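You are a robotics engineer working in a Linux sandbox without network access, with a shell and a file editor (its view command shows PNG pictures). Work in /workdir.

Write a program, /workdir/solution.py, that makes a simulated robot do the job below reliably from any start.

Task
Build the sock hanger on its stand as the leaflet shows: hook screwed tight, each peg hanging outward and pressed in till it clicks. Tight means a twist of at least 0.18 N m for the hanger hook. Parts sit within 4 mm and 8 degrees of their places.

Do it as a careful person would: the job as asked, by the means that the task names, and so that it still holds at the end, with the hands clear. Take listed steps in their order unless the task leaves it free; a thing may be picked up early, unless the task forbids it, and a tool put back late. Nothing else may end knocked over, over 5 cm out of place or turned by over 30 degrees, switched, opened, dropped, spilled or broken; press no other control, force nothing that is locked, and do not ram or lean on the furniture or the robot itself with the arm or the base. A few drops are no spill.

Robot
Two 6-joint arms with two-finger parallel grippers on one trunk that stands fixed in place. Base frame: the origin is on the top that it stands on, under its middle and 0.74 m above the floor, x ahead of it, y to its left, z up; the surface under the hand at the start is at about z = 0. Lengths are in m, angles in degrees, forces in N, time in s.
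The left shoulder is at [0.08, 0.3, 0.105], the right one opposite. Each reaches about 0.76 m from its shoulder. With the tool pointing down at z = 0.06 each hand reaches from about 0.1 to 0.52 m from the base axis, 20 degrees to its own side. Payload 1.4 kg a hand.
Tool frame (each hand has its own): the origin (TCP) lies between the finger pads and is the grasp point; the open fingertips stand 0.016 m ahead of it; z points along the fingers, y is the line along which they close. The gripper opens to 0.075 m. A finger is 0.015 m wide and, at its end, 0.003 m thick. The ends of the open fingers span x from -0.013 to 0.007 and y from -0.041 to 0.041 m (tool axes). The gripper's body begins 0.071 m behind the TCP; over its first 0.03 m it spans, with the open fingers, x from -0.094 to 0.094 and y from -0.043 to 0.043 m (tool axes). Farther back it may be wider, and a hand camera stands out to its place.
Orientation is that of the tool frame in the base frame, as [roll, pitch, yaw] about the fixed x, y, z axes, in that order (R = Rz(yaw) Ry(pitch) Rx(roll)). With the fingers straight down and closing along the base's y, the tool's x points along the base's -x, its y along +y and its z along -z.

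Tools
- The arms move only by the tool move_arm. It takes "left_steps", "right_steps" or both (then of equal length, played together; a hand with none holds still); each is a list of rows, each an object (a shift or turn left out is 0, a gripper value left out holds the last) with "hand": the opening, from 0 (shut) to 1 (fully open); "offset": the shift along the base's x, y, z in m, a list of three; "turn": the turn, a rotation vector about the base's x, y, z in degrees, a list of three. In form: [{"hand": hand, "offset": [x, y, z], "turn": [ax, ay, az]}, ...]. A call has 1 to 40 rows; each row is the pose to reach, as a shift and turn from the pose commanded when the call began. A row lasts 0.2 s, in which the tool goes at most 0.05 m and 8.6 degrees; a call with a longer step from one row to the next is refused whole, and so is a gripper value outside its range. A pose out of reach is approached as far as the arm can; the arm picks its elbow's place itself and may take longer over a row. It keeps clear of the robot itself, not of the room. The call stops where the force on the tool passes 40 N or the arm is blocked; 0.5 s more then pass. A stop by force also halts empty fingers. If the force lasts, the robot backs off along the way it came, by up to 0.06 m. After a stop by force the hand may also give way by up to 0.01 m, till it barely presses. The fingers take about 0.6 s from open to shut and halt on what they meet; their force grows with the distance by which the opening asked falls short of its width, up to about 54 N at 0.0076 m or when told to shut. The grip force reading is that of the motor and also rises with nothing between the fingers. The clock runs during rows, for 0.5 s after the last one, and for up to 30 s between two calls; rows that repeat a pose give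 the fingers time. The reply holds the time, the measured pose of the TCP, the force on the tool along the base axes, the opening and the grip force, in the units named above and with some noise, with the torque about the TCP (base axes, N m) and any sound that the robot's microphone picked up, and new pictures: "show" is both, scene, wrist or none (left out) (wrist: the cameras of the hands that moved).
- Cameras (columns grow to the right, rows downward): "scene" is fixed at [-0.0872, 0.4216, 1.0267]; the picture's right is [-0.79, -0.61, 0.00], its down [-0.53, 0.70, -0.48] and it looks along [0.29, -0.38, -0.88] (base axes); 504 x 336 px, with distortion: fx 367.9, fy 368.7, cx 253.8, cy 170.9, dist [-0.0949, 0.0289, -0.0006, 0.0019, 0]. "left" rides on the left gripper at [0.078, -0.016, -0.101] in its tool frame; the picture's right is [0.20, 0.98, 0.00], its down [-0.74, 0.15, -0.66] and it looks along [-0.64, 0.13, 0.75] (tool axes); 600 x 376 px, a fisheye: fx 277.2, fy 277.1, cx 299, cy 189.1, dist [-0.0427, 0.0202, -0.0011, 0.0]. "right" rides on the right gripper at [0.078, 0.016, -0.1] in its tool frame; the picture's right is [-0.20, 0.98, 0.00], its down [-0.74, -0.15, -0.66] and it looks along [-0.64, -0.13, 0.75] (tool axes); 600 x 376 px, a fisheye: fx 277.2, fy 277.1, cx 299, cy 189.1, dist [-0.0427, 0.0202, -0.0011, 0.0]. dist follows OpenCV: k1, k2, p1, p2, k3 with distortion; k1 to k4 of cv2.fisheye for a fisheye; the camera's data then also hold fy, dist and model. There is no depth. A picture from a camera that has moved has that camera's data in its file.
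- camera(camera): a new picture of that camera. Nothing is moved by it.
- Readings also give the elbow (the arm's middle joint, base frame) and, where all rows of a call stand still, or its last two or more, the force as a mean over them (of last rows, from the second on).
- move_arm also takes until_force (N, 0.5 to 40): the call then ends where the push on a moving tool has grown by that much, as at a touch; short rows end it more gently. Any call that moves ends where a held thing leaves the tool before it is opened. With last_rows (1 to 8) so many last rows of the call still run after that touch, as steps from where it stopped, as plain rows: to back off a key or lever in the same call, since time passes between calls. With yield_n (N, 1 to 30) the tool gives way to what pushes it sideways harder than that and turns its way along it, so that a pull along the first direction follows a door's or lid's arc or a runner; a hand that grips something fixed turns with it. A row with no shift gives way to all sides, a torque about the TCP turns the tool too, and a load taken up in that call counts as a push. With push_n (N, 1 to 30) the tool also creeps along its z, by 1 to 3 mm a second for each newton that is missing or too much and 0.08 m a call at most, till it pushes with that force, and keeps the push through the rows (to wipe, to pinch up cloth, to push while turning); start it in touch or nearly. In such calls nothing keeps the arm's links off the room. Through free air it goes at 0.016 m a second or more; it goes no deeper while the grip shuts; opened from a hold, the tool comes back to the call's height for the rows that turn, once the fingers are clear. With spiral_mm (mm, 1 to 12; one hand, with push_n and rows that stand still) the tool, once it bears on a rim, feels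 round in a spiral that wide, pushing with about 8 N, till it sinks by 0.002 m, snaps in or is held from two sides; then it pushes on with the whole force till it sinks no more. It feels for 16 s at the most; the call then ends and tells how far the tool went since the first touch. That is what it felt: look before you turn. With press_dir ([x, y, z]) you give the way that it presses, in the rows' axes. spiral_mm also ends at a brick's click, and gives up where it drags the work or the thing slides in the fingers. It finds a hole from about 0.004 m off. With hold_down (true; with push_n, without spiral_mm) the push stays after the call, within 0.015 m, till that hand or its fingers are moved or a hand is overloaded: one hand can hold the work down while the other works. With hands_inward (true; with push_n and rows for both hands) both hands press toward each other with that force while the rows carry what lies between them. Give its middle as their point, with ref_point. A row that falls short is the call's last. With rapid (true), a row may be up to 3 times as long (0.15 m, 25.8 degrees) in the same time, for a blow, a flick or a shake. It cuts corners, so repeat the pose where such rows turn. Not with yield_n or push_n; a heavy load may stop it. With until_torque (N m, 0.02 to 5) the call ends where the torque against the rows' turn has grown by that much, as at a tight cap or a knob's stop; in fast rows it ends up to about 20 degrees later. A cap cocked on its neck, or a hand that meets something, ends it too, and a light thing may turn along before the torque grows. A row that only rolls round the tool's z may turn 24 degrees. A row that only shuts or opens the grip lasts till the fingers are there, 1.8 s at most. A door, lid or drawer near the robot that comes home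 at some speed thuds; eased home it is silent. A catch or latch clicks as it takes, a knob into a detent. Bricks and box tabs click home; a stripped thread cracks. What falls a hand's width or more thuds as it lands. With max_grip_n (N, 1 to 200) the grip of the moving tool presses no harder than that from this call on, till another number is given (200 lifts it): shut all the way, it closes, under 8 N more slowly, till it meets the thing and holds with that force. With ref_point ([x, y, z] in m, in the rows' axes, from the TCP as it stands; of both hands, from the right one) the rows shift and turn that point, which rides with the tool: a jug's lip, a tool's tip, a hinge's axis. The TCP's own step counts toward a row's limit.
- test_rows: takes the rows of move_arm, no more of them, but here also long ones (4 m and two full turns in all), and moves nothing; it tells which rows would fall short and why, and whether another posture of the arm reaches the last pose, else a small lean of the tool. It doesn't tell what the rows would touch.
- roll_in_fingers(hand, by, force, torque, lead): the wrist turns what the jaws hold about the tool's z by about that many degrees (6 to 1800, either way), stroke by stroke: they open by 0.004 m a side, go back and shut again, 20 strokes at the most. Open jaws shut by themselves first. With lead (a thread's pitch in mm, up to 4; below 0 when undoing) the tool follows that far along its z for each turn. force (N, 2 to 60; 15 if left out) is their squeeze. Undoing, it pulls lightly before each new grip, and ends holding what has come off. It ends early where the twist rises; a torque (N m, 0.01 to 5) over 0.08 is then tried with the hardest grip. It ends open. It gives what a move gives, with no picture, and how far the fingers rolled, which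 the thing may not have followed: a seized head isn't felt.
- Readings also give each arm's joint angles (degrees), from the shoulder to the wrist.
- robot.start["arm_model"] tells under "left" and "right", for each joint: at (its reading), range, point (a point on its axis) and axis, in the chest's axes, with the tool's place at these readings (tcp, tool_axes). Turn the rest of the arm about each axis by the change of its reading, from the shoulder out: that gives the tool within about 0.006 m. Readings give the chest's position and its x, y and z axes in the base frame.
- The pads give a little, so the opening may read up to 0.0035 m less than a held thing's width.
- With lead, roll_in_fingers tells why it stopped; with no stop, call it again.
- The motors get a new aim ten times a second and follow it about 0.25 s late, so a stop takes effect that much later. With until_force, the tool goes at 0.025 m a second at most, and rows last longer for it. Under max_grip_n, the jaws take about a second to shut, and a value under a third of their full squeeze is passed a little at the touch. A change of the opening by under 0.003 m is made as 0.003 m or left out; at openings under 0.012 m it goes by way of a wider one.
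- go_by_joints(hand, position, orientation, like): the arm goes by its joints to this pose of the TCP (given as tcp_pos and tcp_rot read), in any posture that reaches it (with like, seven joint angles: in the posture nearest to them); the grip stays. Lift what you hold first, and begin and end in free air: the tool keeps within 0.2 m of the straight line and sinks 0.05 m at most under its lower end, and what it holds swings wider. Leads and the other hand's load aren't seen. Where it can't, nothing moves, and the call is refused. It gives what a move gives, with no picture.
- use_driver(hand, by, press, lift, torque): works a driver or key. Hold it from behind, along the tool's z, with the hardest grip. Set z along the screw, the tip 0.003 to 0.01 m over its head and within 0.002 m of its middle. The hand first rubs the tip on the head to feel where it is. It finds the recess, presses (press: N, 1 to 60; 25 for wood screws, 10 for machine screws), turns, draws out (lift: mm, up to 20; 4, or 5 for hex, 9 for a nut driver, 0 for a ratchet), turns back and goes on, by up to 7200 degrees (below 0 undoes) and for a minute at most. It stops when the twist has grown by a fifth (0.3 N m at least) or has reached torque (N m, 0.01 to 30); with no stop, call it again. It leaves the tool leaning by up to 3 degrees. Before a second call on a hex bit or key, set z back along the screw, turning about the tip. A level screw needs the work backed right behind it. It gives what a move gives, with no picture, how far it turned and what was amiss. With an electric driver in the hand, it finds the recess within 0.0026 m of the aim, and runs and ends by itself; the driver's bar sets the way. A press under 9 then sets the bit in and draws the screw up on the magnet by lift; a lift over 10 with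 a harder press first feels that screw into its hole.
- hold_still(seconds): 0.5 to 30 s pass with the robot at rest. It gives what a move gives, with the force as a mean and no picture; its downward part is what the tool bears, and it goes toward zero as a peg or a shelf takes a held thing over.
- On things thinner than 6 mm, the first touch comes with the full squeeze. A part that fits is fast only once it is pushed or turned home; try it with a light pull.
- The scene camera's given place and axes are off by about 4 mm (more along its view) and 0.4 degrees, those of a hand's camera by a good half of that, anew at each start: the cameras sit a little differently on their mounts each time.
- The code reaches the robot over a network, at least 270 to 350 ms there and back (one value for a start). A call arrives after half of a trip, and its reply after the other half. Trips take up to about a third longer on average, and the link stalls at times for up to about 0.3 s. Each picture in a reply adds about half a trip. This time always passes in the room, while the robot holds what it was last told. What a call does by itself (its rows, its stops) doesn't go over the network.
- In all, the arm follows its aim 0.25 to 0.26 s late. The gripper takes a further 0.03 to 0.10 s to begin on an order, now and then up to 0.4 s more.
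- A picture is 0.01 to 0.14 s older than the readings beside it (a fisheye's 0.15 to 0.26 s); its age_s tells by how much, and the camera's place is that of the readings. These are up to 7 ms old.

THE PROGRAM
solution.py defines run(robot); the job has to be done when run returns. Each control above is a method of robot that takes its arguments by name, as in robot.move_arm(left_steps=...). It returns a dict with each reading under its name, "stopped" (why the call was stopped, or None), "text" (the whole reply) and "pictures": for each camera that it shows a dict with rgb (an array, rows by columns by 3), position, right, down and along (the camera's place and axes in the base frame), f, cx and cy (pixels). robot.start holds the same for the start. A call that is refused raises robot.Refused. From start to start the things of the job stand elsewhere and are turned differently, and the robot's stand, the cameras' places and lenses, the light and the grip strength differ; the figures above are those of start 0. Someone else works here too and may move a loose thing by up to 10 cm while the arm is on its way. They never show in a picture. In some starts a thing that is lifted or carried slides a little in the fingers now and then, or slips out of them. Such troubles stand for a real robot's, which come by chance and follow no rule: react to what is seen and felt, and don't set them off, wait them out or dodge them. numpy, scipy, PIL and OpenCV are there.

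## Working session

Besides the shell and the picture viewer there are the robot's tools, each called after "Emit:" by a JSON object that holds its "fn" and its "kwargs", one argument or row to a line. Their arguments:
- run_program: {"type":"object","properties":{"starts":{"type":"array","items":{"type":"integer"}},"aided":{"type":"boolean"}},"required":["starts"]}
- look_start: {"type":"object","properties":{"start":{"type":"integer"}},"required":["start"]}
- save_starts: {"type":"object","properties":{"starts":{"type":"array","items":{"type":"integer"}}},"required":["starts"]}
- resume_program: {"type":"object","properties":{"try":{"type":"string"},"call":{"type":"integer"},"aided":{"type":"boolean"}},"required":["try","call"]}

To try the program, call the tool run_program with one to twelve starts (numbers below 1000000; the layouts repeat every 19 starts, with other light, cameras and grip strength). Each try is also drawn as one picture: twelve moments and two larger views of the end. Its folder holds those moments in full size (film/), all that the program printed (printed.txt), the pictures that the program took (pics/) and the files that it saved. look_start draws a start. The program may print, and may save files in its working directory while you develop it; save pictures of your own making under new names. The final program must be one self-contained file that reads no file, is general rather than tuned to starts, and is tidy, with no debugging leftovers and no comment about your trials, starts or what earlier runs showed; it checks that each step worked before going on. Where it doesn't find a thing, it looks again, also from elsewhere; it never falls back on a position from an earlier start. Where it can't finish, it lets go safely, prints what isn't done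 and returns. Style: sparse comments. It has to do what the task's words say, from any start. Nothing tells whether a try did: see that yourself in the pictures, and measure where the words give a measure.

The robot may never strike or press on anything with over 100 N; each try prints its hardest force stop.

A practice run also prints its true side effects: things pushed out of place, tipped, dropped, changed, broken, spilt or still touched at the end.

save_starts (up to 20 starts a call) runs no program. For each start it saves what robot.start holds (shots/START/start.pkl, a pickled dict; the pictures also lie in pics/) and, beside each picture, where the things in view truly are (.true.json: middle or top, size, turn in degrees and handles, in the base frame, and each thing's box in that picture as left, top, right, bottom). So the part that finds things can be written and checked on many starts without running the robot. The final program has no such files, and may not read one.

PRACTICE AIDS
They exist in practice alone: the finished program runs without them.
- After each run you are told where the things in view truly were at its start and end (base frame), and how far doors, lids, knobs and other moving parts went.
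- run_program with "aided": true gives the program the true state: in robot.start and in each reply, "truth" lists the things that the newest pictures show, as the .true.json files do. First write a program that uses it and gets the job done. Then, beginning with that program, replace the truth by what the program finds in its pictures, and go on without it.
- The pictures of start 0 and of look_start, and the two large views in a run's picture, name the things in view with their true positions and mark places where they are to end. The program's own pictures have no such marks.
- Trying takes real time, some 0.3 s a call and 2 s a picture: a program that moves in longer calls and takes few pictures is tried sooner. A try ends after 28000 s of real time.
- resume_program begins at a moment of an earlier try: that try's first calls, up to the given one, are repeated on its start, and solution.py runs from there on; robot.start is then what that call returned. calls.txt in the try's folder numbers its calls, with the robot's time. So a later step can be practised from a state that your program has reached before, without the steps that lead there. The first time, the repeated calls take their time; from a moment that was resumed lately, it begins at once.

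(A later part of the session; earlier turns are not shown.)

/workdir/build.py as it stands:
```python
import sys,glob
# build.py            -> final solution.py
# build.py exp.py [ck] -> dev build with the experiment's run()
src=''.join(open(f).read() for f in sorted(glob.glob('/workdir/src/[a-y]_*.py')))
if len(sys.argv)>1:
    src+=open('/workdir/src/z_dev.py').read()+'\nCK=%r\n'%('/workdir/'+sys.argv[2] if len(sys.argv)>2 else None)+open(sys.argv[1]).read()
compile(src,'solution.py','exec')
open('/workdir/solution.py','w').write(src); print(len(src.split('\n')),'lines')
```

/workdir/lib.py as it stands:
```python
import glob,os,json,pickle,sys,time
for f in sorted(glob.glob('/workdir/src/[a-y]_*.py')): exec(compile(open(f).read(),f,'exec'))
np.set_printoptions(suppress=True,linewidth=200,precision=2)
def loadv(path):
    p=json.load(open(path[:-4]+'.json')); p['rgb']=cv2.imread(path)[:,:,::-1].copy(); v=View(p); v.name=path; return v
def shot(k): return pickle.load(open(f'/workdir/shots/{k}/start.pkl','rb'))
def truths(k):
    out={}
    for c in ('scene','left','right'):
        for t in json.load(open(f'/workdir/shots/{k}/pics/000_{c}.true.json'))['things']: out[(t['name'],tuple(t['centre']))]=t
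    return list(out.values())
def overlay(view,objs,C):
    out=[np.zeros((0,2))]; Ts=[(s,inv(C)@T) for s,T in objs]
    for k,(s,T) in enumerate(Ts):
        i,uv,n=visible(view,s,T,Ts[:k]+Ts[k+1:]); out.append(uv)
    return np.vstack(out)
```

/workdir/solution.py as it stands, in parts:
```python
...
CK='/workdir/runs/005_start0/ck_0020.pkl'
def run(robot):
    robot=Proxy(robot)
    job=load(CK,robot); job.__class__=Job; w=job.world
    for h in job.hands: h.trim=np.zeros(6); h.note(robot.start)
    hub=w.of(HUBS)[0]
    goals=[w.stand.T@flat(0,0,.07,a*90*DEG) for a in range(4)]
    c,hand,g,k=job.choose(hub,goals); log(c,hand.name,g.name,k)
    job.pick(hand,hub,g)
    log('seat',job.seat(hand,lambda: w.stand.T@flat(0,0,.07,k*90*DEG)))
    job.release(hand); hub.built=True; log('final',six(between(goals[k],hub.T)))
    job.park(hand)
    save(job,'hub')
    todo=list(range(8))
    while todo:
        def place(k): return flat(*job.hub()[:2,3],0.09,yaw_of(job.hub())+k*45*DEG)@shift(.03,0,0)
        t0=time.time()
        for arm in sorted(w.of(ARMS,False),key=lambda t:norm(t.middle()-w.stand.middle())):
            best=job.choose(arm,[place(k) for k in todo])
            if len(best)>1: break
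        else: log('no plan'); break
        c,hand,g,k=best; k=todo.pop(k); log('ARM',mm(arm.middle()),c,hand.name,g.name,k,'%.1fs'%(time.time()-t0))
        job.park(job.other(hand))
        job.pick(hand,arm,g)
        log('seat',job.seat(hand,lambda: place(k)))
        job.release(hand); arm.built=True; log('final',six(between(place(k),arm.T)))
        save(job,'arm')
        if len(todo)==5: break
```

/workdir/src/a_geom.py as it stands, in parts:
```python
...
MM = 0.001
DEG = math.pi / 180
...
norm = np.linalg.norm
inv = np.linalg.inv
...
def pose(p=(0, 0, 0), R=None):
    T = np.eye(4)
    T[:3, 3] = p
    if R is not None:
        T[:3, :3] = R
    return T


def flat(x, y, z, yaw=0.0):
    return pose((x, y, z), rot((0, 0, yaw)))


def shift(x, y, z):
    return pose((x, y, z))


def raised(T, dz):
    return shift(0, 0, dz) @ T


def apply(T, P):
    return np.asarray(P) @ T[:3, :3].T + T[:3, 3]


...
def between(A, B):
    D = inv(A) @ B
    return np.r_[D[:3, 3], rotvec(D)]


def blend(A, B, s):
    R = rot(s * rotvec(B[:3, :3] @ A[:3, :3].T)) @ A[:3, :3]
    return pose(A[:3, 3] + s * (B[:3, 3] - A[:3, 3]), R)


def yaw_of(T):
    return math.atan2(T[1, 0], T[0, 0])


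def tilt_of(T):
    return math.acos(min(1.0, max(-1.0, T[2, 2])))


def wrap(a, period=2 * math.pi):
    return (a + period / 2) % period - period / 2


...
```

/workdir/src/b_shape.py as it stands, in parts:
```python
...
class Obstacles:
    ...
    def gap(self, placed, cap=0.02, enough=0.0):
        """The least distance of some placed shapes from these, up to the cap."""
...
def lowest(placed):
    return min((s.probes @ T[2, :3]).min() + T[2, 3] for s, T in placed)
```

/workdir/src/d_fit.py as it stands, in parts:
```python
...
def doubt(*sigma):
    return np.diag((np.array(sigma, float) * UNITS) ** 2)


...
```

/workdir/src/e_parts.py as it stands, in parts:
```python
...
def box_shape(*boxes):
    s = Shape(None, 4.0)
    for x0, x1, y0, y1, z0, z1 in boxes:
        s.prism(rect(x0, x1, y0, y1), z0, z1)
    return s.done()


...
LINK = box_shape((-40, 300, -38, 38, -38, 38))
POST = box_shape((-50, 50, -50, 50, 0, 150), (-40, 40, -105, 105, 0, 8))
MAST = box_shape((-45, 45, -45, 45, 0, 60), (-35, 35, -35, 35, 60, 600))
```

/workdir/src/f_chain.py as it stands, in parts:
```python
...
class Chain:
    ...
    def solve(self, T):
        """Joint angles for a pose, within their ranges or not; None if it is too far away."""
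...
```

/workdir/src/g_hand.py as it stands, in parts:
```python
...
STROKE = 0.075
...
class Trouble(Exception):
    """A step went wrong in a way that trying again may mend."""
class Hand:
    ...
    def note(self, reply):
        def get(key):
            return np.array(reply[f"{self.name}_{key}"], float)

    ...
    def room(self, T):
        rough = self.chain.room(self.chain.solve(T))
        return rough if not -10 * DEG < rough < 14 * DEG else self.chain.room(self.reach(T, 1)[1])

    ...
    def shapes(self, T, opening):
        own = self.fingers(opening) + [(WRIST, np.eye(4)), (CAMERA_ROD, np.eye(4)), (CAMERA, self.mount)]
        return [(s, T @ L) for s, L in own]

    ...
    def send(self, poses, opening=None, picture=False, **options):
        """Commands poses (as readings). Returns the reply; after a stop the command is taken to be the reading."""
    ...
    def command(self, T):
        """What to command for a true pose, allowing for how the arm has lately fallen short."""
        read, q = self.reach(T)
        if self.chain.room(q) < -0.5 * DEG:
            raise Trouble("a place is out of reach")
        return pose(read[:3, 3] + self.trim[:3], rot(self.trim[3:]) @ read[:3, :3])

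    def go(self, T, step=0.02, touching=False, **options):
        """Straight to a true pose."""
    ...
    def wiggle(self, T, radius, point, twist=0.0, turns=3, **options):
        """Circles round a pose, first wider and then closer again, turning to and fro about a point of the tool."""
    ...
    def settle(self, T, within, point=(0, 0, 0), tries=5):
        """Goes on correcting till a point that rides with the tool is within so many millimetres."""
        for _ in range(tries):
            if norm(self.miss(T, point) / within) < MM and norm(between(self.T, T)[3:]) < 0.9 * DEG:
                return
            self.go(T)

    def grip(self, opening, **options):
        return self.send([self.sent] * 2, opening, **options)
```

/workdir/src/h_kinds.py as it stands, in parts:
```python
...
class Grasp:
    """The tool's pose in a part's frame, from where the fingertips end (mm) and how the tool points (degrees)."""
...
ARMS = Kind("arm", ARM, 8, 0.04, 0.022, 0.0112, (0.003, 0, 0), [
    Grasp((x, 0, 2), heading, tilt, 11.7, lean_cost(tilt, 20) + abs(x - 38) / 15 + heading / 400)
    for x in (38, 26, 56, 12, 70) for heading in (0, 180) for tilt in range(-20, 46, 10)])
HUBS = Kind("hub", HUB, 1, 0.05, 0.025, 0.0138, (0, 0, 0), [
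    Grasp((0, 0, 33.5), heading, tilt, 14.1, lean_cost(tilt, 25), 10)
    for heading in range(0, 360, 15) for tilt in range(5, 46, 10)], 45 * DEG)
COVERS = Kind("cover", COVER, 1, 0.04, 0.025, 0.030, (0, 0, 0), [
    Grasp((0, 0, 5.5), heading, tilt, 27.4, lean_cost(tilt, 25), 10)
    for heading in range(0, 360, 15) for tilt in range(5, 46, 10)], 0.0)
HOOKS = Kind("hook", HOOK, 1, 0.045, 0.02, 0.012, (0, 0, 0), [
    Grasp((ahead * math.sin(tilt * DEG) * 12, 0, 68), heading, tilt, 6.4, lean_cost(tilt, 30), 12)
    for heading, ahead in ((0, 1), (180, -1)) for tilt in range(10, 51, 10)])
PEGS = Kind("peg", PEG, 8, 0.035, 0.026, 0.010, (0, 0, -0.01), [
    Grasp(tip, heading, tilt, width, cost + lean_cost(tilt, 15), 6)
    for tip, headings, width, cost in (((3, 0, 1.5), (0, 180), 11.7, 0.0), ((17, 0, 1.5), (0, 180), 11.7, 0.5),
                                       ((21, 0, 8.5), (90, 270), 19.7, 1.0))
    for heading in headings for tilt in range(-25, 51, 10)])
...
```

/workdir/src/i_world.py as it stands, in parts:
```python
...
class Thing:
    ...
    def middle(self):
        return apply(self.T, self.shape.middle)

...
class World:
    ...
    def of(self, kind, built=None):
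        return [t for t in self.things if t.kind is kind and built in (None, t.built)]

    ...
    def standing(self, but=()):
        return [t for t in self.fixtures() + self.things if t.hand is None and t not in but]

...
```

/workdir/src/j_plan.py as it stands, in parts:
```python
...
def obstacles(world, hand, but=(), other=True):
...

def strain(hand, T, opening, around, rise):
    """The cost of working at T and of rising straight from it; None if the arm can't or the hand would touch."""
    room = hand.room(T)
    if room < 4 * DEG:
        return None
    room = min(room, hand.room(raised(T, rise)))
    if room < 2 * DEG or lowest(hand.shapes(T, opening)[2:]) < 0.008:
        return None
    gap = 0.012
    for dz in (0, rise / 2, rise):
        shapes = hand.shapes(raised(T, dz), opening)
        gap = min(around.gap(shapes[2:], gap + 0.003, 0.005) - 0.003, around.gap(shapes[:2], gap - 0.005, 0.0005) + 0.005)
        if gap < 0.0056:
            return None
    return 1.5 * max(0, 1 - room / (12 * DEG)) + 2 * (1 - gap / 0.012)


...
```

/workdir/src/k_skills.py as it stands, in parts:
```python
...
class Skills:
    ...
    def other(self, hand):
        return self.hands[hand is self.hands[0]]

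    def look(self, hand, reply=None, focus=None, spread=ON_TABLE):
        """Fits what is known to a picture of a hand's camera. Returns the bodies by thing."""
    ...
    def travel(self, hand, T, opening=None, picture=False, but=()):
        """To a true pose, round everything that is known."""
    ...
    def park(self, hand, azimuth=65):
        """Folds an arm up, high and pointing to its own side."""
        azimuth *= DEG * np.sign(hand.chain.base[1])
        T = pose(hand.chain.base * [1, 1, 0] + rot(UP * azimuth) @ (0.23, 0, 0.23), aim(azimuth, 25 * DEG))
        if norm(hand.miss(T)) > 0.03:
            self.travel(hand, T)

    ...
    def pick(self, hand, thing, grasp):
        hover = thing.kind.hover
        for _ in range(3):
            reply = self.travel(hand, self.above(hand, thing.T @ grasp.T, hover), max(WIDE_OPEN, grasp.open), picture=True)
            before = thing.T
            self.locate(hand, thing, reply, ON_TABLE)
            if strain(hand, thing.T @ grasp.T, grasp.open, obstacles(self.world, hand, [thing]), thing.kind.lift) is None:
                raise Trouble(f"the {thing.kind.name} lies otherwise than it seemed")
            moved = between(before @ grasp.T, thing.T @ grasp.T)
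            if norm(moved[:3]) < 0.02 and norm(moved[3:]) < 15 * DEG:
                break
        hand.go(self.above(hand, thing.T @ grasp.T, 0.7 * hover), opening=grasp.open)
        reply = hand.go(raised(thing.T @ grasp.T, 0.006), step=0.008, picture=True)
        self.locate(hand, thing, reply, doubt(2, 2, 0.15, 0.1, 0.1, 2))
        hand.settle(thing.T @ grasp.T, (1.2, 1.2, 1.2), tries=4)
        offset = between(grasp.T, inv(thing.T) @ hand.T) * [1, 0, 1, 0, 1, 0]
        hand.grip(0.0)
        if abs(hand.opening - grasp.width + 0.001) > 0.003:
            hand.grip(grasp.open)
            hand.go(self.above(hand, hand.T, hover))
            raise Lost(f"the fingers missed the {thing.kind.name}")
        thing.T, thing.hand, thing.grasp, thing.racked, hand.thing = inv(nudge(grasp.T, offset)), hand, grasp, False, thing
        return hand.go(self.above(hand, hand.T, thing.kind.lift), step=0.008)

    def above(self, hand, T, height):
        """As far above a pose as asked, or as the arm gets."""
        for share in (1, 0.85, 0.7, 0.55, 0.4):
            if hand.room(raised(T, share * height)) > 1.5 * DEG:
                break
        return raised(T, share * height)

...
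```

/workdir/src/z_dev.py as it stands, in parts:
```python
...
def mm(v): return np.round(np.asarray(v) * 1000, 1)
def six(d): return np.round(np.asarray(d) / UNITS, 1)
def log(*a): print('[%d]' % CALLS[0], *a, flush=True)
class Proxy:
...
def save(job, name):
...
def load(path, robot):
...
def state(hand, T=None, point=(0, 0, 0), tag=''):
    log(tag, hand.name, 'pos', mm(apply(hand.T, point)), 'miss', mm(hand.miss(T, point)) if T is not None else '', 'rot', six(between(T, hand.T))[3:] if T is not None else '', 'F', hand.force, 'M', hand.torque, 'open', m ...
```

```bash
cd /workdir
cat > src/l_job.py <<'EOF'


# ---------------------------------------------------------------- choosing what goes where, and with which hand

DETOUR = 8.0


class Planner:
    """Costs of picking and placing one kind of part, in the world as it stands. Goals are (pose, cost) pairs."""

    def __init__(self, world, kind):
        self.world, self.kind, self.known = world, kind, {}
        self.ways = [(hand, grasp) for grasp in kind.grasps for hand in world.hands]

    def cost(self, hand, grasp, T, rise, but=None):
        if (hand, but) not in self.known:
            self.known[hand, but] = obstacles(self.world, hand, [but], False)
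        key = hand, grasp, but, T.tobytes()
        if key not in self.known:
            c = strain(hand, T @ grasp.T, grasp.open, self.known[hand, but], rise)
            self.known[key] = math.inf if c is None else c + 0.2 * abs(hand.chain.solve(T @ grasp.T)[5])
        return self.known[key]

    def picking(self, hand, grasp, thing):
        return self.cost(hand, grasp, thing.T, self.kind.lift, thing)

    def placing(self, hand, grasp, goals, but=None):
        best = math.inf, None
        for k, (T, extra) in enumerate(goals):
            if extra < best[0]:
                best = min(best, (extra + self.cost(hand, grasp, T, self.kind.entry + 0.007, but), k), key=lambda b: b[0])
        return best

    def direct(self, thing, goals):
        best, but = (math.inf, None, None), thing if thing.T[2, 3] > 0.065 else None
        for hand, grasp in self.ways:
            if grasp.cost >= best[0]:
                break
            c = grasp.cost + self.picking(hand, grasp, thing)
            if c < best[0]:
                c += self.placing(hand, grasp, goals, but)[0]
                best = min(best, (c, hand, grasp), key=lambda b: b[0])
        return best

    def best_ways(self, cost, count):
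        found = []
        for hand, grasp in self.ways:
            if len(found) >= count and grasp.cost > sorted(f[0] for f in found)[count - 1]:
                break
            found.append((grasp.cost + cost(hand, grasp), hand, grasp))
        return sorted((f for f in found if f[0] < math.inf), key=lambda f: f[0])[:count]

    def spots(self, thing, rests):
        """Free places on the table, the nearest to the way from the part to the stand first."""
        kind, start = self.kind, (thing.hand.T @ thing.T if thing.hand else thing.T)[:2, 3]
        places = np.mgrid[0.12:0.5:0.035, -0.5:0.55:0.035].reshape(2, -1).T
        length = norm(places - start, axis=1) + norm(places - self.world.stand.T[:2, 3], axis=1)
        around = obstacles(self.world, None, [thing], False)
        for place in places[np.argsort(length)]:
            if around.gap([(ROOM, shift(*place, 0))], 0.01) > 0.001:
                for rest in rests:
                    centred = shift(*(apply(rest, kind.shape.middle) * [-1, -1, 0])) @ rest
                    for yaw in np.arange(0, max(kind.period, 0.1) if rest is kind.rests[0] else 6.2, 20 * DEG):
                        T = flat(*place, 0, yaw) @ centred
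                        if around.gap([(kind.shape, T)], 0.026) > 0.025:
                            yield T

    def relay(self, thing, firsts, goals):
        """Where to set a part down so that a second grasp can take it to a goal."""
        seconds = self.best_ways(lambda hand, grasp: self.placing(hand, grasp, goals, thing)[0], 16)
        best, found = (math.inf, None, None, None), 0

        def cheapest(ways, T):
            out = math.inf, None, None
            for c, hand, grasp in ways:
                if c < out[0]:
                    out = min(out, (c + self.cost(hand, grasp, T, self.kind.lift, thing), hand, grasp), key=lambda b: b[0])
            return out

        for rest in self.kind.rests:
            def usable(ways):
                return [w for w in ways if (rest @ w[2].T)[2, 2] < -0.3 and abs((rest @ w[2].T)[2, 1]) < 0.3]

            ones, twos = usable(firsts), usable(seconds)
            for T in self.spots(thing, [rest]) if ones and twos else ():
                second = cheapest(twos, T)[0]
                if second < best[0]:
                    first, hand, grasp = cheapest(ones, T)
                    found += first < math.inf
                    best = min(best, (first + second, hand, grasp, T), key=lambda b: b[0])
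                found += 0.02 * (found > 0)
                if found > 20:
                    break
            if found:
                break
        return best

    def next_move(self, things, slots, busy):
        """The part, hand, grasp and slot to go on with, and where to set the part down on the way, if need be."""
        plans = [[self.direct(t, goals) for goals in slots.values()] for t in things]
        costs = np.minimum(DETOUR, [[p[0] for p in row] for row in plans])
        pairs = list(zip(*linear_sum_assignment(costs)))

        def urgency(pair):
            near = norm((things[pair[0]].middle() - self.world.stand.middle())[:2])
            return 100 * (costs[pair] >= DETOUR) + 0.3 * costs[pair] + 10 * min(near, 0.25) + (plans[pair[0]][pair[1]][1] is not busy)

        for i, j in sorted(pairs, key=urgency):
            thing, slot, (_, hand, grasp), spot = things[i], list(slots)[j], plans[i][j], None
            if hand is None:
                firsts = self.best_ways(lambda hand, grasp: self.picking(hand, grasp, thing), 16)
                _, hand, grasp, spot = self.relay(thing, firsts, slots[slot])
            if hand:
                return thing, hand, grasp, slot, spot
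        raise Trouble(f"no way to get the next {self.kind.name} to its place")


# ---------------------------------------------------------------- the job

SEATED = doubt(1, 1, 1.5, 1.5, 1.5, 1.5)


class Job(Skills):
    def __init__(self, robot):
        super().__init__(robot)
        self.filled, self.busy = {}, None

    def place(self, kind, slot):
        """Where a part belongs, going by the parts under it as they were last seen."""
        if kind is HUBS:
            return self.world.stand.T @ shift(0, 0, 0.070)
        hub = self.filled[HUBS, 0].T
        hub = flat(*hub[:3, 3], yaw_of(hub))
        if kind is ARMS:
            return hub @ flat(0, 0, 0.020, slot * 45 * DEG) @ shift(0.030, 0, 0)
        if kind is PEGS:
            return self.filled[ARMS, slot].T @ shift(0.0905, 0, 0.0145)
        return hub @ shift(0, 0, 0.032 if kind is COVERS else 0.050)

    def variants(self, kind):
        """The ways in which a part may be offered to its place, with their costs."""
        count = {HUBS: 4, COVERS: 12, HOOKS: 24}.get(kind, 1)
        return [(flat(0, 0, 0, k * 2 * math.pi / count), 0.0) for k in range(count)]

    def goals(self, kind, slot):
        return [(self.place(kind, slot) @ V, extra) for V, extra in self.variants(kind)]

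    def seat(self, hand, place, attempts=3):
        """Lowers the held part into its place; place() tells where that now is."""
        thing = hand.thing
        kind = thing.kind

        def tool(dz):
            return raised(place() @ inv(thing.T), dz)

        def height(reply):
            self.look(hand, reply)
            log('   part off', six(between(place(), hand.T @ thing.T)), 'F', hand.force)
            return (apply(hand.T @ thing.T, kind.tip) - apply(place(), kind.tip))[2]

        height(self.travel(hand, self.above(hand, tool(kind.entry), 0.012), picture=True))
        for _ in range(attempts):
            height(hand.go(tool(kind.entry + 0.005), picture=True))
            hand.settle(tool(kind.entry + 0.004), (0.7, 0.7, 3), apply(thing.T, kind.tip))
            state(hand, tool(kind.entry + 0.004), apply(thing.T, kind.tip))
            level, reach = kind.entry, 0.007
            for _ in range(8):
                target = tool(max(level - reach, -0.002))
                now = height(hand.go(target, 0.003, True, picture=True))
                if now > max(level - 0.002, 0.0015):
                    log('wiggle')
                    now = height(hand.wiggle(target, 0.002, apply(thing.T, kind.tip), 1.5 * DEG, picture=True))
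                if now < 0.0015:
                    return True
                if now > level - 0.002:
                    break
                level, reach = now, 0.009
        return False

    def release(self, hand):
        thing = hand.thing
        hand.send([hand.read])
        T = hand.T @ thing.T
        hand.grip(thing.grasp.open)
        thing.T, thing.hand, hand.thing = T, None, None
        reply = hand.go(self.above(hand, hand.T, 0.03), 0.01, picture=True)
        body = self.look(hand, reply, thing, SEATED)[thing]
        thing.cov = body.left
        return thing

    def step(self, kind):
        planner = Planner(self.world, kind)
        slots = {k: self.goals(kind, k) for k in range(kind.count) if (kind, k) not in self.filled}
        t0 = time.time()
        thing, hand, grasp, slot, spot = planner.next_move(self.world.of(kind, False), slots, self.busy)
        log('PLAN', kind.name, mm(thing.middle()), hand.name, grasp.name, slot, None if spot is None else mm(spot[:3, 3]), '%.1fs' % (time.time() - t0))
        self.busy = hand
        self.park(self.other(hand))
        self.pick(hand, thing, grasp)
        variant = self.variants(kind)[planner.placing(hand, grasp, slots[slot])[1]][0]
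        log('seat', self.seat(hand, lambda: self.place(kind, slot) @ variant))
        self.release(hand)
        log('final', six(between(self.place(kind, slot) @ variant, thing.T)))
        thing.built, self.filled[kind, slot] = True, thing
EOF
python3 - <<'EOF'
p='/workdir/src/e_parts.py'; s=open(p).read()
s=s.replace("POST = box_shape","ROOM = box_shape((-30, 30, -30, 30, 0, 140))\nPOST = box_shape")
open(p,'w').write(s)
EOF
cat > exp/e3.py <<'EOF'
def run(robot):
    robot=Proxy(robot)
    job=load(CK,robot); job.__class__=Job; w=job.world
    for h in job.hands: h.note(robot.start)
    job.filled={(HUBS,0):w.of(HUBS)[0]}; job.busy=job.hands[0]
    for t in w.of(ARMS,True): job.filled[ARMS,int(round((yaw_of(t.T)-yaw_of(w.of(HUBS)[0].T))/(45*DEG)))%8]=t
    for kind in (ARMS,COVERS):
        fails=0
        while len(w.of(kind,True))<kind.count and fails<5:
            try: job.step(kind); save(job,kind.name)
            except Trouble as e: log('TROUBLE',e); fails+=1
    for h in job.hands: job.park(h)
    save(job,'end')
EOF
python3 build.py exp/e3.py runs/008_start0/ck_0075.pkl
cat > t18.py <<'EOF'
from lib import *
exec(open('src/z_dev.py').read())
class R: start=shot(0); last={}
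job=load(sys.argv[1],R()); job.__class__=Job; w=job.world
job.filled={(HUBS,0):w.of(HUBS)[0]}; job.busy=job.hands[0]
for t in w.of(ARMS,True): job.filled[ARMS,int(round((yaw_of(t.T)-yaw_of(w.of(HUBS)[0].T))/(45*DEG)))%8]=t
for kind in (ARMS,COVERS,HOOKS):
  while len(w.of(kind,True))<kind.count:
    t0=time.time(); planner=Planner(w,kind)
    slots={k:job.goals(kind,k) for k in range(kind.count) if (kind,k) not in job.filled}
    thing,hand,grasp,slot,spot=planner.next_move(w.of(kind,False),slots,job.busy)
    print(kind.name,mm(thing.middle()),hand.name,grasp.name,slot,None if spot is None else mm(spot[:3,3]),'%.1fs'%(time.time()-t0))
    if spot is not None: thing.T=spot; continue
    thing.T=slots[slot][planner.placing(hand,grasp,slots[slot])[1]][0]; thing.built=True; job.filled[kind,slot]=thing; job.busy=hand
EOF
python3 t18.py runs/008_start0/ck_0075.pkl
```

```text
1718 lines
arm [276.9 327.9   7.5] left ((38, 0, 2), 0, 20) 4 None 1.3s
arm [194.5 361.8   7.5] left ((38, 0, 2), 180, 20) 1 None 1.1s
arm [488.6 371.7   7.1] left ((38, 0, 2), 180, 20) 2 None 0.8s
arm [379.3 334.7   7.3] left ((38, 0, 2), 180, 20) 0 None 0.7s
arm [213.8 206.3   6.9] right ((38, 0, 2), 0, 30) 7 None 0.5s
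arm [140.8 113.4   7.3] right ((38, 0, 2), 180, 20) 3 None 0.0s
cover [ 379.8 -423.4    9.2] right ((0, 0, 5.5), 345, 25) 0 None 0.2s
hook [ 444.5 -272.8   53.1] right ((-5.999999999999999, 0, 68), 180, 30) 0 None 0.1s
```

Emit:
{"fn": "resume_program", "kwargs": {
  "try": "008_start0",
  "call": 75
}}

```text
start 0: the program ran to its end; ended at 495 s after 118 calls; force stops 0; side effects: none; picture: runs/009_start0/film.png
truly, at the start (base frame, m): hanger hub middle [0.234, -0.458, 0.031], turned -65.0 degrees; hub cover middle [0.383, -0.424, 0.009], turned -115.0 degrees; hanger arm middle [0.144, 0.115, 0.008], turned -81.0 degrees; hanger arm middle [0.218, 0.207, 0.008], turned -100.0 degrees; hanger arm middle [0.342, 0.169, 0.008], turned -70.0 degrees; hanger arm middle [0.405, 0.166, 0.008], turned -101.0 degrees; hanger arm middle [0.198, 0.368, 0.008], turned -78.0 degrees; hanger arm middle [0.281, 0.329, 0.008], turned -69.0 degrees; hanger arm middle [0.385, 0.335, 0.008], turned -87.0 degrees; hanger arm middle [0.495, 0.372, 0.008], turned -112.0 degrees; hanger hook middle [0.448, -0.275, 0.054], turned -89.0 degrees; sock peg middle [0.218, -0.234, 0.042], turned -89.0 degrees; sock peg middle [0.268, -0.233, 0.042], turned -89.0 degrees; sock peg middle [0.318, -0.232, 0.042], turned -89.0 degrees; sock peg middle [0.368, -0.231, 0.042], turned -89.0 degrees; sock peg middle [0.219, -0.306, 0.042], turned -89.0 degrees
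truly, at the end (base frame, m): hanger hub middle [0.38, 0.02, 0.101], turned 1.0 degrees; hub cover middle [0.38, 0.02, 0.111], turned -68.0 degrees; hanger arm middle [0.328, -0.035, 0.097], turned -134.0 degrees; hanger arm middle [0.433, 0.074, 0.097], turned 46.0 degrees; hanger arm middle [0.456, 0.021, 0.097], turned 1.0 degrees; hanger arm middle [0.434, -0.033, 0.097], turned -44.0 degrees; hanger arm middle [0.379, 0.096, 0.097], turned 91.0 degrees; hanger arm middle [0.381, -0.055, 0.097], turned -90.0 degrees; hanger arm middle [0.326, 0.073, 0.097], turned 135.0 degrees; hanger arm middle [0.304, 0.018, 0.097], turned -178.0 degrees; hanger hook middle [0.448, -0.275, 0.054], turned -89.0 degrees; sock peg middle [0.218, -0.234, 0.042], turned -89.0 degrees; sock peg middle [0.268, -0.233, 0.042], turned -89.0 degrees; sock peg middle [0.318, -0.232, 0.042], turned -89.0 degrees; sock peg middle [0.368, -0.231, 0.042], turned -89.0 degrees; sock peg middle [0.219, -0.306, 0.042], turned -89.0 degrees
al 640s sim 446.1
[175] PLAN cover [ 379.8 -423.4    9.2] right ((0, 0, 5.5), 345, 25) 0 None 0.2s
[177] look right eye [-0.3 -2.2  0.3  0.2 -0.1  0. ] leaf:0.40/134 rack:0.85/176 hook:0.54/154 peg:0.69/47 peg:0.78/296 cover:0.93/261[-0.4 0.3 -0. -0.  0. -1. ] 0.4s
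[179] look right eye [ 0.1 -0.  -0.1  0.  -0.   0.1] leaf:0.52/132 rack:0.85/228 hook:0.42/163 peg:0.62/38 peg:0.73/293 cover:0.90/243[-0.3 0. -0. -0. -0. -0. ] 0.2s
[184] look right eye [-0.2  0.7 -0.2 -0.1  0.  -0.2] stand:0.84/238 leaf:0.75/142 arm:0.82/136 arm:0.77/78 hub:0.73/309 arm:0.90/230 arm:0.94/78 arm:0.85/205 arm:0.77/44 arm:0.91/220 *cover:0.79/212[-0.5 0.1 -0.5 0.1 -0.2 -0.1] 0.3s
[184]    part off [-0.   0.5 45.9 -0.1 -0.5  0.4] F [ 0.  -0.7  0.1]
[185] look right eye [ 0.1  0.3  0.1 -0.   0.  -0. ] stand:0.81/262 leaf:0.74/134 arm:0.87/129 arm:0.76/93 arm:0.75/26 hub:0.71/247 arm:0.88/199 arm:0.92/93 arm:0.85/174 arm:0.73/93 arm:0.88/206 *cover:0.81/212[-0.  0. -0.2 -0.  0.1 0. ] 0.3s
[185]    part off [-1.4  1.  33.2  0.2  0.5  0.3] F [1.7 0.6 0.9]
[186]  right pos [375.2  19.  136.4] miss [-0.5 -0.3 -0.3] rot [-0.   0.1  0.1] F [4.2 2.9 1.1] M [-0.01  0.01  0.03] open 27.0 room 24
[187] look right eye [-0.2  0.2 -0.1 -0.   0.  -0. ] stand:0.80/261 leaf:0.72/129 arm:0.86/139 arm:0.85/92 arm:0.86/60 hub:0.71/205 arm:0.90/183 arm:0.94/90 arm:0.87/171 arm:0.77/116 arm:0.86/192 *cover:0.86/208[ 0. -0. -0. -0. -0.1 0. ] 0.3s
[187]    part off [ 0.4  0.5 20.8  0.3  0.4 -0.2] F [1.4 2.6 1.1]
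[188] look right eye [-0.  -0.1 -0.  -0.   0.   0. ] stand:0.78/291 leaf:0.74/117 arm:0.86/153 arm:0.83/74 arm:0.74/92 hub:0.64/169 arm:0.88/175 arm:0.96/81 arm:0.89/168 arm:0.76/121 arm:0.86/183 *cover:0.82/208[ 0. -0. -0.2 -0.  0.1 0. ] 0.3s
[188]    part off [-0.2  0.5  9.8  0.3  0.6 -0.2] F [2.3 1.  0.3]
[189] look right eye [ 0.1  0.   0.   0.  -0.  -0. ] stand:0.78/312 leaf:0.72/109 arm:0.88/168 arm:0.96/62 arm:0.79/105 hub:0.64/117 arm:0.90/175 arm:0.96/95 arm:0.89/171 arm:0.78/111 arm:0.86/178 *cover:0.82/200[ 0. -0. -0.  0. -0.1 0. ] 0.3s
[189]    part off [ 0.7 -0.1  0.1  0.1 -0.2 -0.6] F [2.2 2.2 1.2]
[189] seat True
[192] look right eye [-0.1 -0.3 -0.2  0.   0.   0. ] stand:0.83/328 leaf:0.80/135 arm:0.88/172 arm:0.82/35 arm:0.87/159 hub:0.57/119 arm:0.90/176 arm:0.94/49 arm:0.87/172 arm:0.77/129 arm:0.89/178 cover:0.82/254[-0.1 -0.4 -0.2 -0.3 -0.1 -0. ] 0.4s
[192] final [ 0.1  0.2  0.3 -0.2 -0.1 -0.1]
[192] CHECKPOINT cover real 728s sim 487.4
[193] CHECKPOINT end real 737s sim 494.8
```

```bash
cd /workdir; cat > lg.sh <<'EOF'
#!/bin/bash
# compact log: lg.sh run [grep-v pattern]
sed -E 's/ (stand|leaf|rack|peg|hook|hub|arm|cover):[0-9.]+\/[0-9]+( |$)/ /g; s/ (stand|leaf|rack|peg|hook|hub|arm|cover):[0-9.]+\/[0-9]+( |$)/ /g; s/ (stand|leaf|rack|peg|hook|hub|arm|cover):[0-9.]+\/[0-9]+( |$)/ /g; s/  +/ /g' runs/$1*/printed.txt | cut -c1-170
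EOF
chmod +x lg.sh; ./lg.sh 009 | grep -v ' look '
```

```text
[75] PLAN arm [276.9 327.9 7.5] left ((38, 0, 2), 0, 20) 4 None 1.3s
[82] part off [-0. -0.6 24.5 0.5 0.6 0.3] F [ 0.9 -0.9 1.4]
[83] part off [-0.1 -2.3 12.1 -0.2 0.6 -0.2] F [ 1.8 -2.1 0.4]
[86] left pos [376.1 -12.2 106. ] miss [-0.4 0. 0.2] rot [ 0.1 -0.1 -0.2] F [-9.7 8.7 -6. ] M [-0.05 -0.04 0. ] open 11.2 room 10
[87] part off [-0.2 0.3 1.8 -0.3 0.2 0. ] F [ 2.6 -2. 0.1]
[88] part off [ 0. 0.5 -0.7 0.1 -0. 0. ] F [ 2.2 -2.1 1.9]
[88] seat True
[91] final [-0.1 0.2 -1. 0.4 0.3 0.1]
[91] CHECKPOINT arm real 260s sim 239.9
[91] PLAN arm [379.3 334.7 7.3] left ((38, 0, 2), 180, 20) 1 None 1.1s
[98] part off [ 2. -2.8 24.7 -0.4 -0.5 0.5] F [-0.1 0.6 -0.9]
[99] part off [ 0.4 -0.2 15.8 -0.6 -0.2 0.1] F [1.2 0. 0.4]
[99] left pos [352.1 44.8 106.4] miss [-0.2 0.4 0.7] rot [-0.6 0.2 0.1] F [1.2 0. 0.4] M [0.03 0.03 0.02] open 11.2 room 31
[100] part off [ 0.4 0.3 4. -0.1 -0.1 -0.4] F [ 0.5 -0.5 1.3]
[101] part off [-0.1 -0.6 0. -0.2 -0.1 -0.5] F [ 0.8 -0.2 1.4]
[101] seat True
[104] final [-0.5 -0.8 -0.2 -0.7 0. -0.6]
[104] CHECKPOINT arm real 324s sim 275.0
[104] PLAN arm [488.6 371.7 7.1] left ((38, 0, 2), 180, 20) 2 None 0.9s
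[111] part off [-0.4 -1.9 25.2 -0.2 2.3 -0.2] F [-0.6 0.8 -0.4]
[112] part off [ 2.3 -0.9 15.6 -0.2 -0.1 -0.1] F [-3.9 3.8 -3. ]
[113] left pos [342.2 19.5 105.4] miss [-0.1 0.4 -0.3] rot [-0.3 0.1 0.2] F [-4.8 5.3 -4.3] M [-0.02 -0.02 0.04] open 11.2 room 19
[114] part off [-1.1 -0.2 4.2 -0.2 0.2 -0.1] F [ 3.6 -4.7 2. ]
[115] part off [-0.8 -0. -0.6 -0.1 -0.1 -0.2] F [ 0.1 -1.6 1. ]
[115] seat True
[118] final [-0.6 0.2 -0.4 -0.1 0.5 0.2]
[118] CHECKPOINT arm real 385s sim 308.6
[118] PLAN arm [194.5 361.8 7.5] left ((38, 0, 2), 180, 20) 0 None 0.7s
[125] part off [ 1.1 -0.4 25.6 0.3 -0.3 0.7] F [-2.9 0.8 -1. ]
[126] part off [ 1.1 0.5 14.2 0.2 -0.3 0.1] F [ 1.1 -1.1 0.1]
[128] left pos [375.4 53.4 106.2] miss [ 0.6 -0.2 0.6] rot [-0.1 -0.2 -0. ] F [-2.8 1.9 -1.8] M [0.03 0.05 0.03] open 11.2 room 19
[129] part off [ 0.4 -0.3 6.9 -0.3 -0.1 0.3] F [-0.5 -1. 0.1]
[130] part off [ 0.5 0.3 0.2 -0.5 -0.2 0.1] F [ 0.6 -0.8 1. ]
[130] seat True
[133] final [ 0.4 0.5 0.3 -1. -0.2 0.7]
[133] CHECKPOINT arm real 452s sim 344.4
[133] PLAN arm [213.8 206.3 6.9] right ((38, 0, 2), 0, 30) 7 None 0.5s
[136] TROUBLE the arm lies otherwise than it seemed
[136] PLAN arm [140.8 113.4 7.3] right ((38, 0, 2), 180, 20) 3 None 0.4s
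[143] part off [ 0.6 -1.7 23.2 0.2 -0.7 -0.2] F [1.7 1.1 1.3]
[144] part off [ 1.1 -0.9 14.9 0.3 -0.8 -0.3] F [1.5 1.3 0.4]
[147] right pos [352.7 -3.4 104.9] miss [-0.4 0.5 -0.6] rot [-0. -0.3 -0.1] F [-0.5 -1.1 -2.1] M [ 0.01 0.01 -0.02] open 11.2 room 31
[148] part off [ 0.2 0.7 7.6 0.3 0.1 -0.4] F [0.2 0.1 0.8]
[149] part off [ 0.7 0.5 1. 0. 0. -0.3] F [0.6 0.8 0.9]
[149] seat True
[152] final [ 0.6 0.8 0.6 1.1 -0.4 -0. ]
[152] CHECKPOINT arm real 541s sim 394.3
[152] PLAN arm [213. 206.7 6.9] left ((38, 0, 2), 0, 30) 7 None 0.1s
[163] part off [ 0.6 0.7 23.3 0.1 0.5 0.2] F [-5.4 6.7 -3.8]
[164] part off [ 0.9 0.7 13.5 0.4 0.6 0.1] F [ 1.2 -1.9 0.6]
[169] left pos [398.4 43.5 104.5] miss [-0.4 -0.1 -1.3] rot [-0.1 -0.1 -0. ] F [ 0.1 1. -1.1] M [ 0.01 0.02 -0.01] open 11.2 room 4
[170] part off [-0.5 0.3 7.9 0.2 -0.3 -0.5] F [ 1.1 -1.4 2.1]
[171] part off [-0.5 0.2 7.8 -0.8 -0.3 -0.4] F [ 0.7 -1.2 2.4]
[171] wiggle
[172] part off [ 1.9 0.9 -0.6 -0.2 -0.3 0.6] F [-1.7 0.9 -1.4]
[172] seat True
[175] final [ 2. 0.6 -1.6 -0.3 -0.1 0.6]
[175] CHECKPOINT arm real 640s sim 446.1
[175] PLAN cover [ 379.8 -423.4 9.2] right ((0, 0, 5.5), 345, 25) 0 None 0.2s
[184] part off [-0. 0.5 45.9 -0.1 -0.5 0.4] F [ 0. -0.7 0.1]
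[185] part off [-1.4 1. 33.2 0.2 0.5 0.3] F [1.7 0.6 0.9]
[186] right pos [375.2 19. 136.4] miss [-0.5 -0.3 -0.3] rot [-0. 0.1 0.1] F [4.2 2.9 1.1] M [-0.01 0.01 0.03] open 27.0 room 24
[187] part off [ 0.4 0.5 20.8 0.3 0.4 -0.2] F [1.4 2.6 1.1]
[188] part off [-0.2 0.5 9.8 0.3 0.6 -0.2] F [2.3 1. 0.3]
[189] part off [ 0.7 -0.1 0.1 0.1 -0.2 -0.6] F [2.2 2.2 1.2]
[189] seat True
[192] final [ 0.1 0.2 0.3 -0.2 -0.1 -0.1]
[192] CHECKPOINT cover real 728s sim 487.4
[193] CHECKPOINT end real 737s sim 494.8
```

```bash
cd /workdir
cat > t19.py <<'EOF'
from lib import *
exec(open('src/z_dev.py').read())
class R: start=shot(0); last={}
job=load('runs/009_start0/ck_0193.pkl',R()); w=job.world
hook=w.of(HOOKS)[0]
for dy in (0,.06,.255):
  for hand in job.hands:
    if dy>.2 and hand.name=='right': continue
    ar=Obstacles([(t.shape,shift(0,dy,0)@t.T) for t in w.standing([hook]) if t.built or t is w.stand or t is w.leaflet])
    P=shift(0,dy,0)@job.place(HOOKS,0); P=flat(*P[:3,3])
    print('dy',dy,hand.name,'az',np.degrees(math.atan2(*(P[:2,3]-hand.chain.base[:2])[::-1])).round())
    for tilt in (-30,10,15,20,25,30,40,50,60):
        s=''
        for h in range(-180,180,5):
            g=Grasp((math.sin(tilt*DEG)*12,0,68),0,tilt,6.4,0,12)
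            T=raised(P,.006)@flat(0,0,0,h*DEG)@g.T
            r=min(hand.room(T),hand.room(raised(T,.025)))/DEG
            s+='.' if hand.room(T)<2*DEG else 'x' if ar.gap(hand.shapes(T,.03))<.004 else '#' if r>2 else 'o'
        print('%4d'%tilt,s)
EOF
python3 t19.py
```

```text
dy 0 left az -42.0
 -30 ...#o...............................................o#..................
  10 ........................................................................
  15 ........................................................................
  20 ........................................................................
  25 .....................ooooooooooooooo....................................
  30 ..................ooo###############ooo.................................
  40 ................o######################oo...............................
  50 ...............o#########################o..............................
  60 ...............###########################..............................
dy 0 right az 45.0
 -30 ....................oo...............................................o#.
  10 ........................................................................
  15 ........................................................................
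  20 ........................................................................
  25 .........................................ooooooooo......................
  30 .....................................ooo###########ooo..................
  40 ..................................o#####################o...............
  50 ................................o#########################..............
  60 ................................###########################.............
dy 0.06 left az -35.0
 -30 ....##o..............................................o##................
  10 ........................................................................
  15 ........................................................................
  20 .......................oooooooooooooo...................................
  25 ....................ooo#############oooo................................
  30 ..................oo###################oo...............................
  40 .................o########################o.............................
  50 ................o##########################o............................
  60 ................###########################o............................
dy 0.06 right az 50.0
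 -30 .......................................................................o
  10 ........................................................................
  15 ........................................................................
  20 ........................................................................
  25 ........................................................................
  30 ........................................................................
  40 .....................................oo###############oo................
  50 ..................................oo#####################o..............
  60 .................................o#########################o............
dy 0.255 left az -5.0
 -30 .........###o.............................................oo##..........
  10 ........................................................................
  15 .............................oooooooooooooo.............................
  20 .........................ooooo###########ooooo..........................
  25 ........................ooo##################ooo........................
  30 .......................oo#####################oo........................
  40 ......................o#########################o.......................
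  50 ......................o##########################.......................
  60 ......................o##########################.......................
```

```bash
cd /workdir && cat > exp/e4.py <<'EOF'
def sweep(hand,centre,angle,drop,step=6*DEG,**options):
    T0=hand.T; n=int(abs(angle)/step+.999)
    return hand.send([hand.command(pose(centre)@flat(0,0,-drop*min(1,3*s),angle*s)@pose(-centre)@T0) for s in np.arange(1,n+1)/n],**options)
def run(robot):
    robot=Proxy(robot)
    job=load(CK,robot); w=job.world
    for h in job.hands: h.note(robot.start)
    hook=w.of(HOOKS)[0]; hand=job.hands[1]
    g=Grasp((-12*math.sin(40*DEG),0,68),180,40,6.4,0,12)
    log('strain',strain(hand,hook.T@g.T,g.open,obstacles(w,hand,[hook]),.02))
    job.pick(hand,hook,g); state(hand)
    job.look(hand)
    def place(): return flat(*job.place(HOOKS,0)[:3,3],(90+180)*DEG)
    def tool(dz): return raised(place()@inv(hook.T),dz)
    def report(r,tag=''):
        job.look(hand,r); T=hand.T@hook.T if hook.hand else hook.T
        log(tag,'hook',mm(T[:3,3]-place()[:3,3]),'yaw %.1f tilt %.1f'%(yaw_of(T)/DEG,tilt_of(T)/DEG),'F',hand.force,'M',hand.torque,'open',mm(hand.opening),'hub',mm(job.filled[HUBS,0].T[:3,3]),'%.1f'%(yaw_of(job.filled[HUBS,0].T)/DEG))
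    report(job.travel(hand,tool(.026),picture=True))
    report(hand.go(tool(.018),picture=True))
    hand.settle(tool(.017),(.5,.5,3),hook.T[:3,3])
    save(job,'over')
    for dz in (12,8,5,2): report(hand.go(tool(dz*MM),.002,True,picture=True),'down %d'%dz)
    save(job,'down')
    for k in range(2):
        c=place()[:3,3]
        report(sweep(hand,c,-45*DEG,.002,picture=True),'turn')
    hand.grip(STROKE); hook.T,hook.hand,hand.thing=hand.T@hook.T,None,None
    for i in range(4):
        b=job.look(hand,None,hook,doubt(1,1,2,2,2,5))[hook]; hook.cov=b.left; hook.built=True
        log('hook',mm(hook.T[:3,3]-place()[:3,3]),'yaw %.1f tilt %.1f'%(yaw_of(hook.T)/DEG,tilt_of(hook.T)/DEG))
        hook.built=False
        save(job,'stroke')
        H=flat(*place()[:2,3],hook.T[2,3],yaw_of(hook.T))
        gs=[Grasp((a*12*math.sin(45*DEG),0,68),h,45,6.4,0,12) for h,a in ((0,1),(180,-1))]+[Grasp((-.7,a*8,55),h,45,54,0,9) for h,a in ((90,1),(270,-1))]
        g=min(gs,key=lambda g:abs(wrap(yaw_of(H)+(g.name[1]-90)*DEG)))
        T=H@g.T; turn=wrap(yaw_of(T)-yaw_of(hand.T)); log(g.name,turn/DEG)
        c=H[:3,3]; T0=hand.T; back=pose(c)@flat(0,0,0,-turn)@pose(-c)@T
        r=hand.send([hand.command(pose(c)@flat(0,0,0,turn*s)@pose(-c)@blend(T0,back,s)) for s in np.arange(1,14)/13],picture=True)
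        b=job.look(hand,r,hook,doubt(1,1,2,2,2,5))[hook]
        log('hook',mm(hook.T[:3,3]-place()[:3,3]),'yaw %.1f tilt %.1f'%(yaw_of(hook.T)/DEG,tilt_of(hook.T)/DEG))
        T=flat(*hook.T[:3,3],yaw_of(hook.T))@g.T
        hand.settle(T,(.8,.8,2),tries=3); state(hand,T)
        hand.grip(0,max_grip_n=15); state(hand,T)
        hook.T,hook.hand,hook.grasp,hand.thing=inv(hand.T)@hook.T,hand,g,hook
        for k in range(2): report(sweep(hand,c,-45*DEG,.001,picture=True),'turn')
        hand.grip(STROKE); hook.T,hook.hand,hand.thing=hand.T@hook.T,None,None
    save(job,'end')
EOF
python3 build.py exp/e4.py runs/009_start0/ck_0193.pkl
```

```text
1752 lines
```

Emit:
{"fn": "resume_program", "kwargs": {
  "try": "009_start0",
  "call": 193
}}

```text
start 0: the program crashed; ended at 502 s after 1 calls; force stops 0; side effects: none; picture: runs/010_start0/film.png
truly, at the start (base frame, m): hanger hub middle [0.234, -0.458, 0.031], turned -65.0 degrees; hub cover middle [0.383, -0.424, 0.009], turned -115.0 degrees; hanger arm middle [0.144, 0.115, 0.008], turned -81.0 degrees; hanger arm middle [0.218, 0.207, 0.008], turned -100.0 degrees; hanger arm middle [0.342, 0.169, 0.008], turned -70.0 degrees; hanger arm middle [0.405, 0.166, 0.008], turned -101.0 degrees; hanger arm middle [0.198, 0.368, 0.008], turned -78.0 degrees; hanger arm middle [0.281, 0.329, 0.008], turned -69.0 degrees; hanger arm middle [0.385, 0.335, 0.008], turned -87.0 degrees; hanger arm middle [0.495, 0.372, 0.008], turned -112.0 degrees; hanger hook middle [0.448, -0.275, 0.054], turned -89.0 degrees; sock peg middle [0.218, -0.234, 0.042], turned -89.0 degrees; sock peg middle [0.268, -0.233, 0.042], turned -89.0 degrees; sock peg middle [0.318, -0.232, 0.042], turned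 -89.0 degrees; sock peg middle [0.368, -0.231, 0.042], turned -89.0 degrees; sock peg middle [0.219, -0.306, 0.042], turned -89.0 degrees
truly, at the end (base frame, m): hanger hub middle [0.38, 0.02, 0.101], turned 0.0 degrees; hub cover middle [0.38, 0.019, 0.118], turned -66.0 degrees; hanger arm middle [0.328, -0.035, 0.097], turned -133.0 degrees; hanger arm middle [0.433, 0.074, 0.097], turned 46.0 degrees; hanger arm middle [0.456, 0.021, 0.097], turned 1.0 degrees; hanger arm middle [0.434, -0.032, 0.097], turned -44.0 degrees; hanger arm middle [0.382, 0.098, 0.1], turned 87.0 degrees; hanger arm middle [0.381, -0.055, 0.097], turned -90.0 degrees; hanger arm middle [0.326, 0.073, 0.097], turned 136.0 degrees; hanger arm middle [0.305, 0.018, 0.097], turned -177.0 degrees; hanger hook middle [0.448, -0.275, 0.054], turned -89.0 degrees; sock peg middle [0.218, -0.234, 0.042], turned -89.0 degrees; sock peg middle [0.268, -0.233, 0.042], turned -89.0 degrees; sock peg middle [0.318, -0.232, 0.042], turned -89.0 degrees; sock peg middle [0.368, -0.231, 0.042], turned -89.0 degrees; sock peg middle [0.219, -0.306, 0.042], turned -89.0 degrees
[193] strain 0.8689694356648794
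[194] look right eye [-0.  -0.5 -0.3  0.4  0.1 -0.1] stand:0.71/525 leaf:0.57/181 rack:0.82/161 arm:0.67/163 arm:0.66/172 arm:0.62/9 peg:0.67/238 peg:0.69/268 peg:0.64/277 peg:0.68/268 peg:0.79/21 peg:0.80/182 peg:0.80/178 hook:0.53/152 0.6s
Traceback (most recent call last):
  File "solution.py", line 1715, in run
    job.pick(hand,hook,g); state(hand)
    ~~~~~~~~^^^^^^^^^^^^^
  File "solution.py", line 1403, in pick
    raise Trouble(f"the {thing.kind.name} lies otherwise than it seemed")
<run_path>.Trouble: the hook lies otherwise than it seemed
```

```bash
cd /workdir; ./lg.sh 010
```

```text
[193] strain 0.8689694356648794
[194] look right eye [-0. -0.5 -0.3 0.4 0.1 -0.1] peg:0.69/268 0.6s
Traceback (most recent call last):
 File "solution.py", line 1715, in run
 job.pick(hand,hook,g); state(hand)
 ~~~~~~~~^^^^^^^^^^^^^
 File "solution.py", line 1403, in pick
 raise Trouble(f"the {thing.kind.name} lies otherwise than it seemed")
<run_path>.Trouble: the hook lies otherwise than it seemed
```

View /workdir/runs/010_start0/ov/0194_right.jpg

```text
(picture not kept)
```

```bash
cd /workdir
python3 - <<'EOF'
p='/workdir/src/j_plan.py'; s=open(p).read()
s=s.replace('''def strain(hand, T, opening, around, rise):
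    """The cost of working at T and of rising straight from it; None if the arm can't or the hand would touch."""
    room = hand.room(T)
    if room < 4 * DEG:
        return None
    room = min(room, hand.room(raised(T, rise)))
    if room < 2 * DEG or lowest(hand.shapes(T, opening)[2:]) < 0.008:
        return None
''','''def strain(hand, T, opening, around, rise, caution=1.0):
    """The cost of working at T and of rising straight from it; None if the arm can't or the hand would touch."""
    room = hand.room(T)
    if room < 4 * DEG * caution:
        return None
    room = min(room, hand.room(raised(T, rise)))
    if room < 2 * DEG * caution or lowest(hand.shapes(T, opening)[2:]) < 0.005 + 0.003 * caution:
        return None
''')
s=s.replace('''        gap = min(around.gap(shapes[2:], gap + 0.003, 0.005) - 0.003, around.gap(shapes[:2], gap - 0.005, 0.0005) + 0.005)
        if gap < 0.0056:
''','''        gap = min(around.gap(shapes[2:], gap + 0.003, 0.005) - 0.003, around.gap(shapes[:2], gap - 0.005, -0.002) + 0.005)
        if gap < 0.004 + 0.0016 * caution:
''')
open(p,'w').write(s)
p='/workdir/src/k_skills.py'; s=open(p).read()
s=s.replace("[thing]), thing.kind.lift) is None","[thing]), thing.kind.lift, 0.2) is None")
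open(p,'w').write(s)
p='/workdir/exp/e4.py'; s=open(p).read()
s=s.replace("""    for h in job.hands: h.note(robot.start)
""","""    for h in job.hands: h.trim=np.zeros(6); h.note(robot.start)
    if not hasattr(job,'filled'):
        job.__class__=Job; job.filled={}; job.busy=None
        job.step(HUBS); job.step(COVERS); save(job,'cover')
""")
s=s.replace("g=Grasp((-12*math.sin(40*DEG),0,68),180,40,6.4,0,12)","g=Grasp((-12*math.sin(40*DEG),0,68),180,40,6.4,0,12)")
s=s.replace("for i in range(4):","for i in range(12):")
s=s.replace("""        for k in range(2): report(sweep(hand,c,-45*DEG,.001,picture=True),'turn')
""","""        for k in range(6):
            r=sweep(hand,c,-15*DEG,.0003,3*DEG,picture=k==5); log('  tool yaw %.1f'%(yaw_of(hand.T)/DEG),'lag',six(between(hand.read,hand.sent)),'F',hand.force,'M',hand.torque,mm(hand.opening))
        report(r,'turn')
""")
open(p,'w').write(s)
EOF
python3 build.py exp/e4.py runs/005_start0/ck_0020.pkl
```

```text
1757 lines
```

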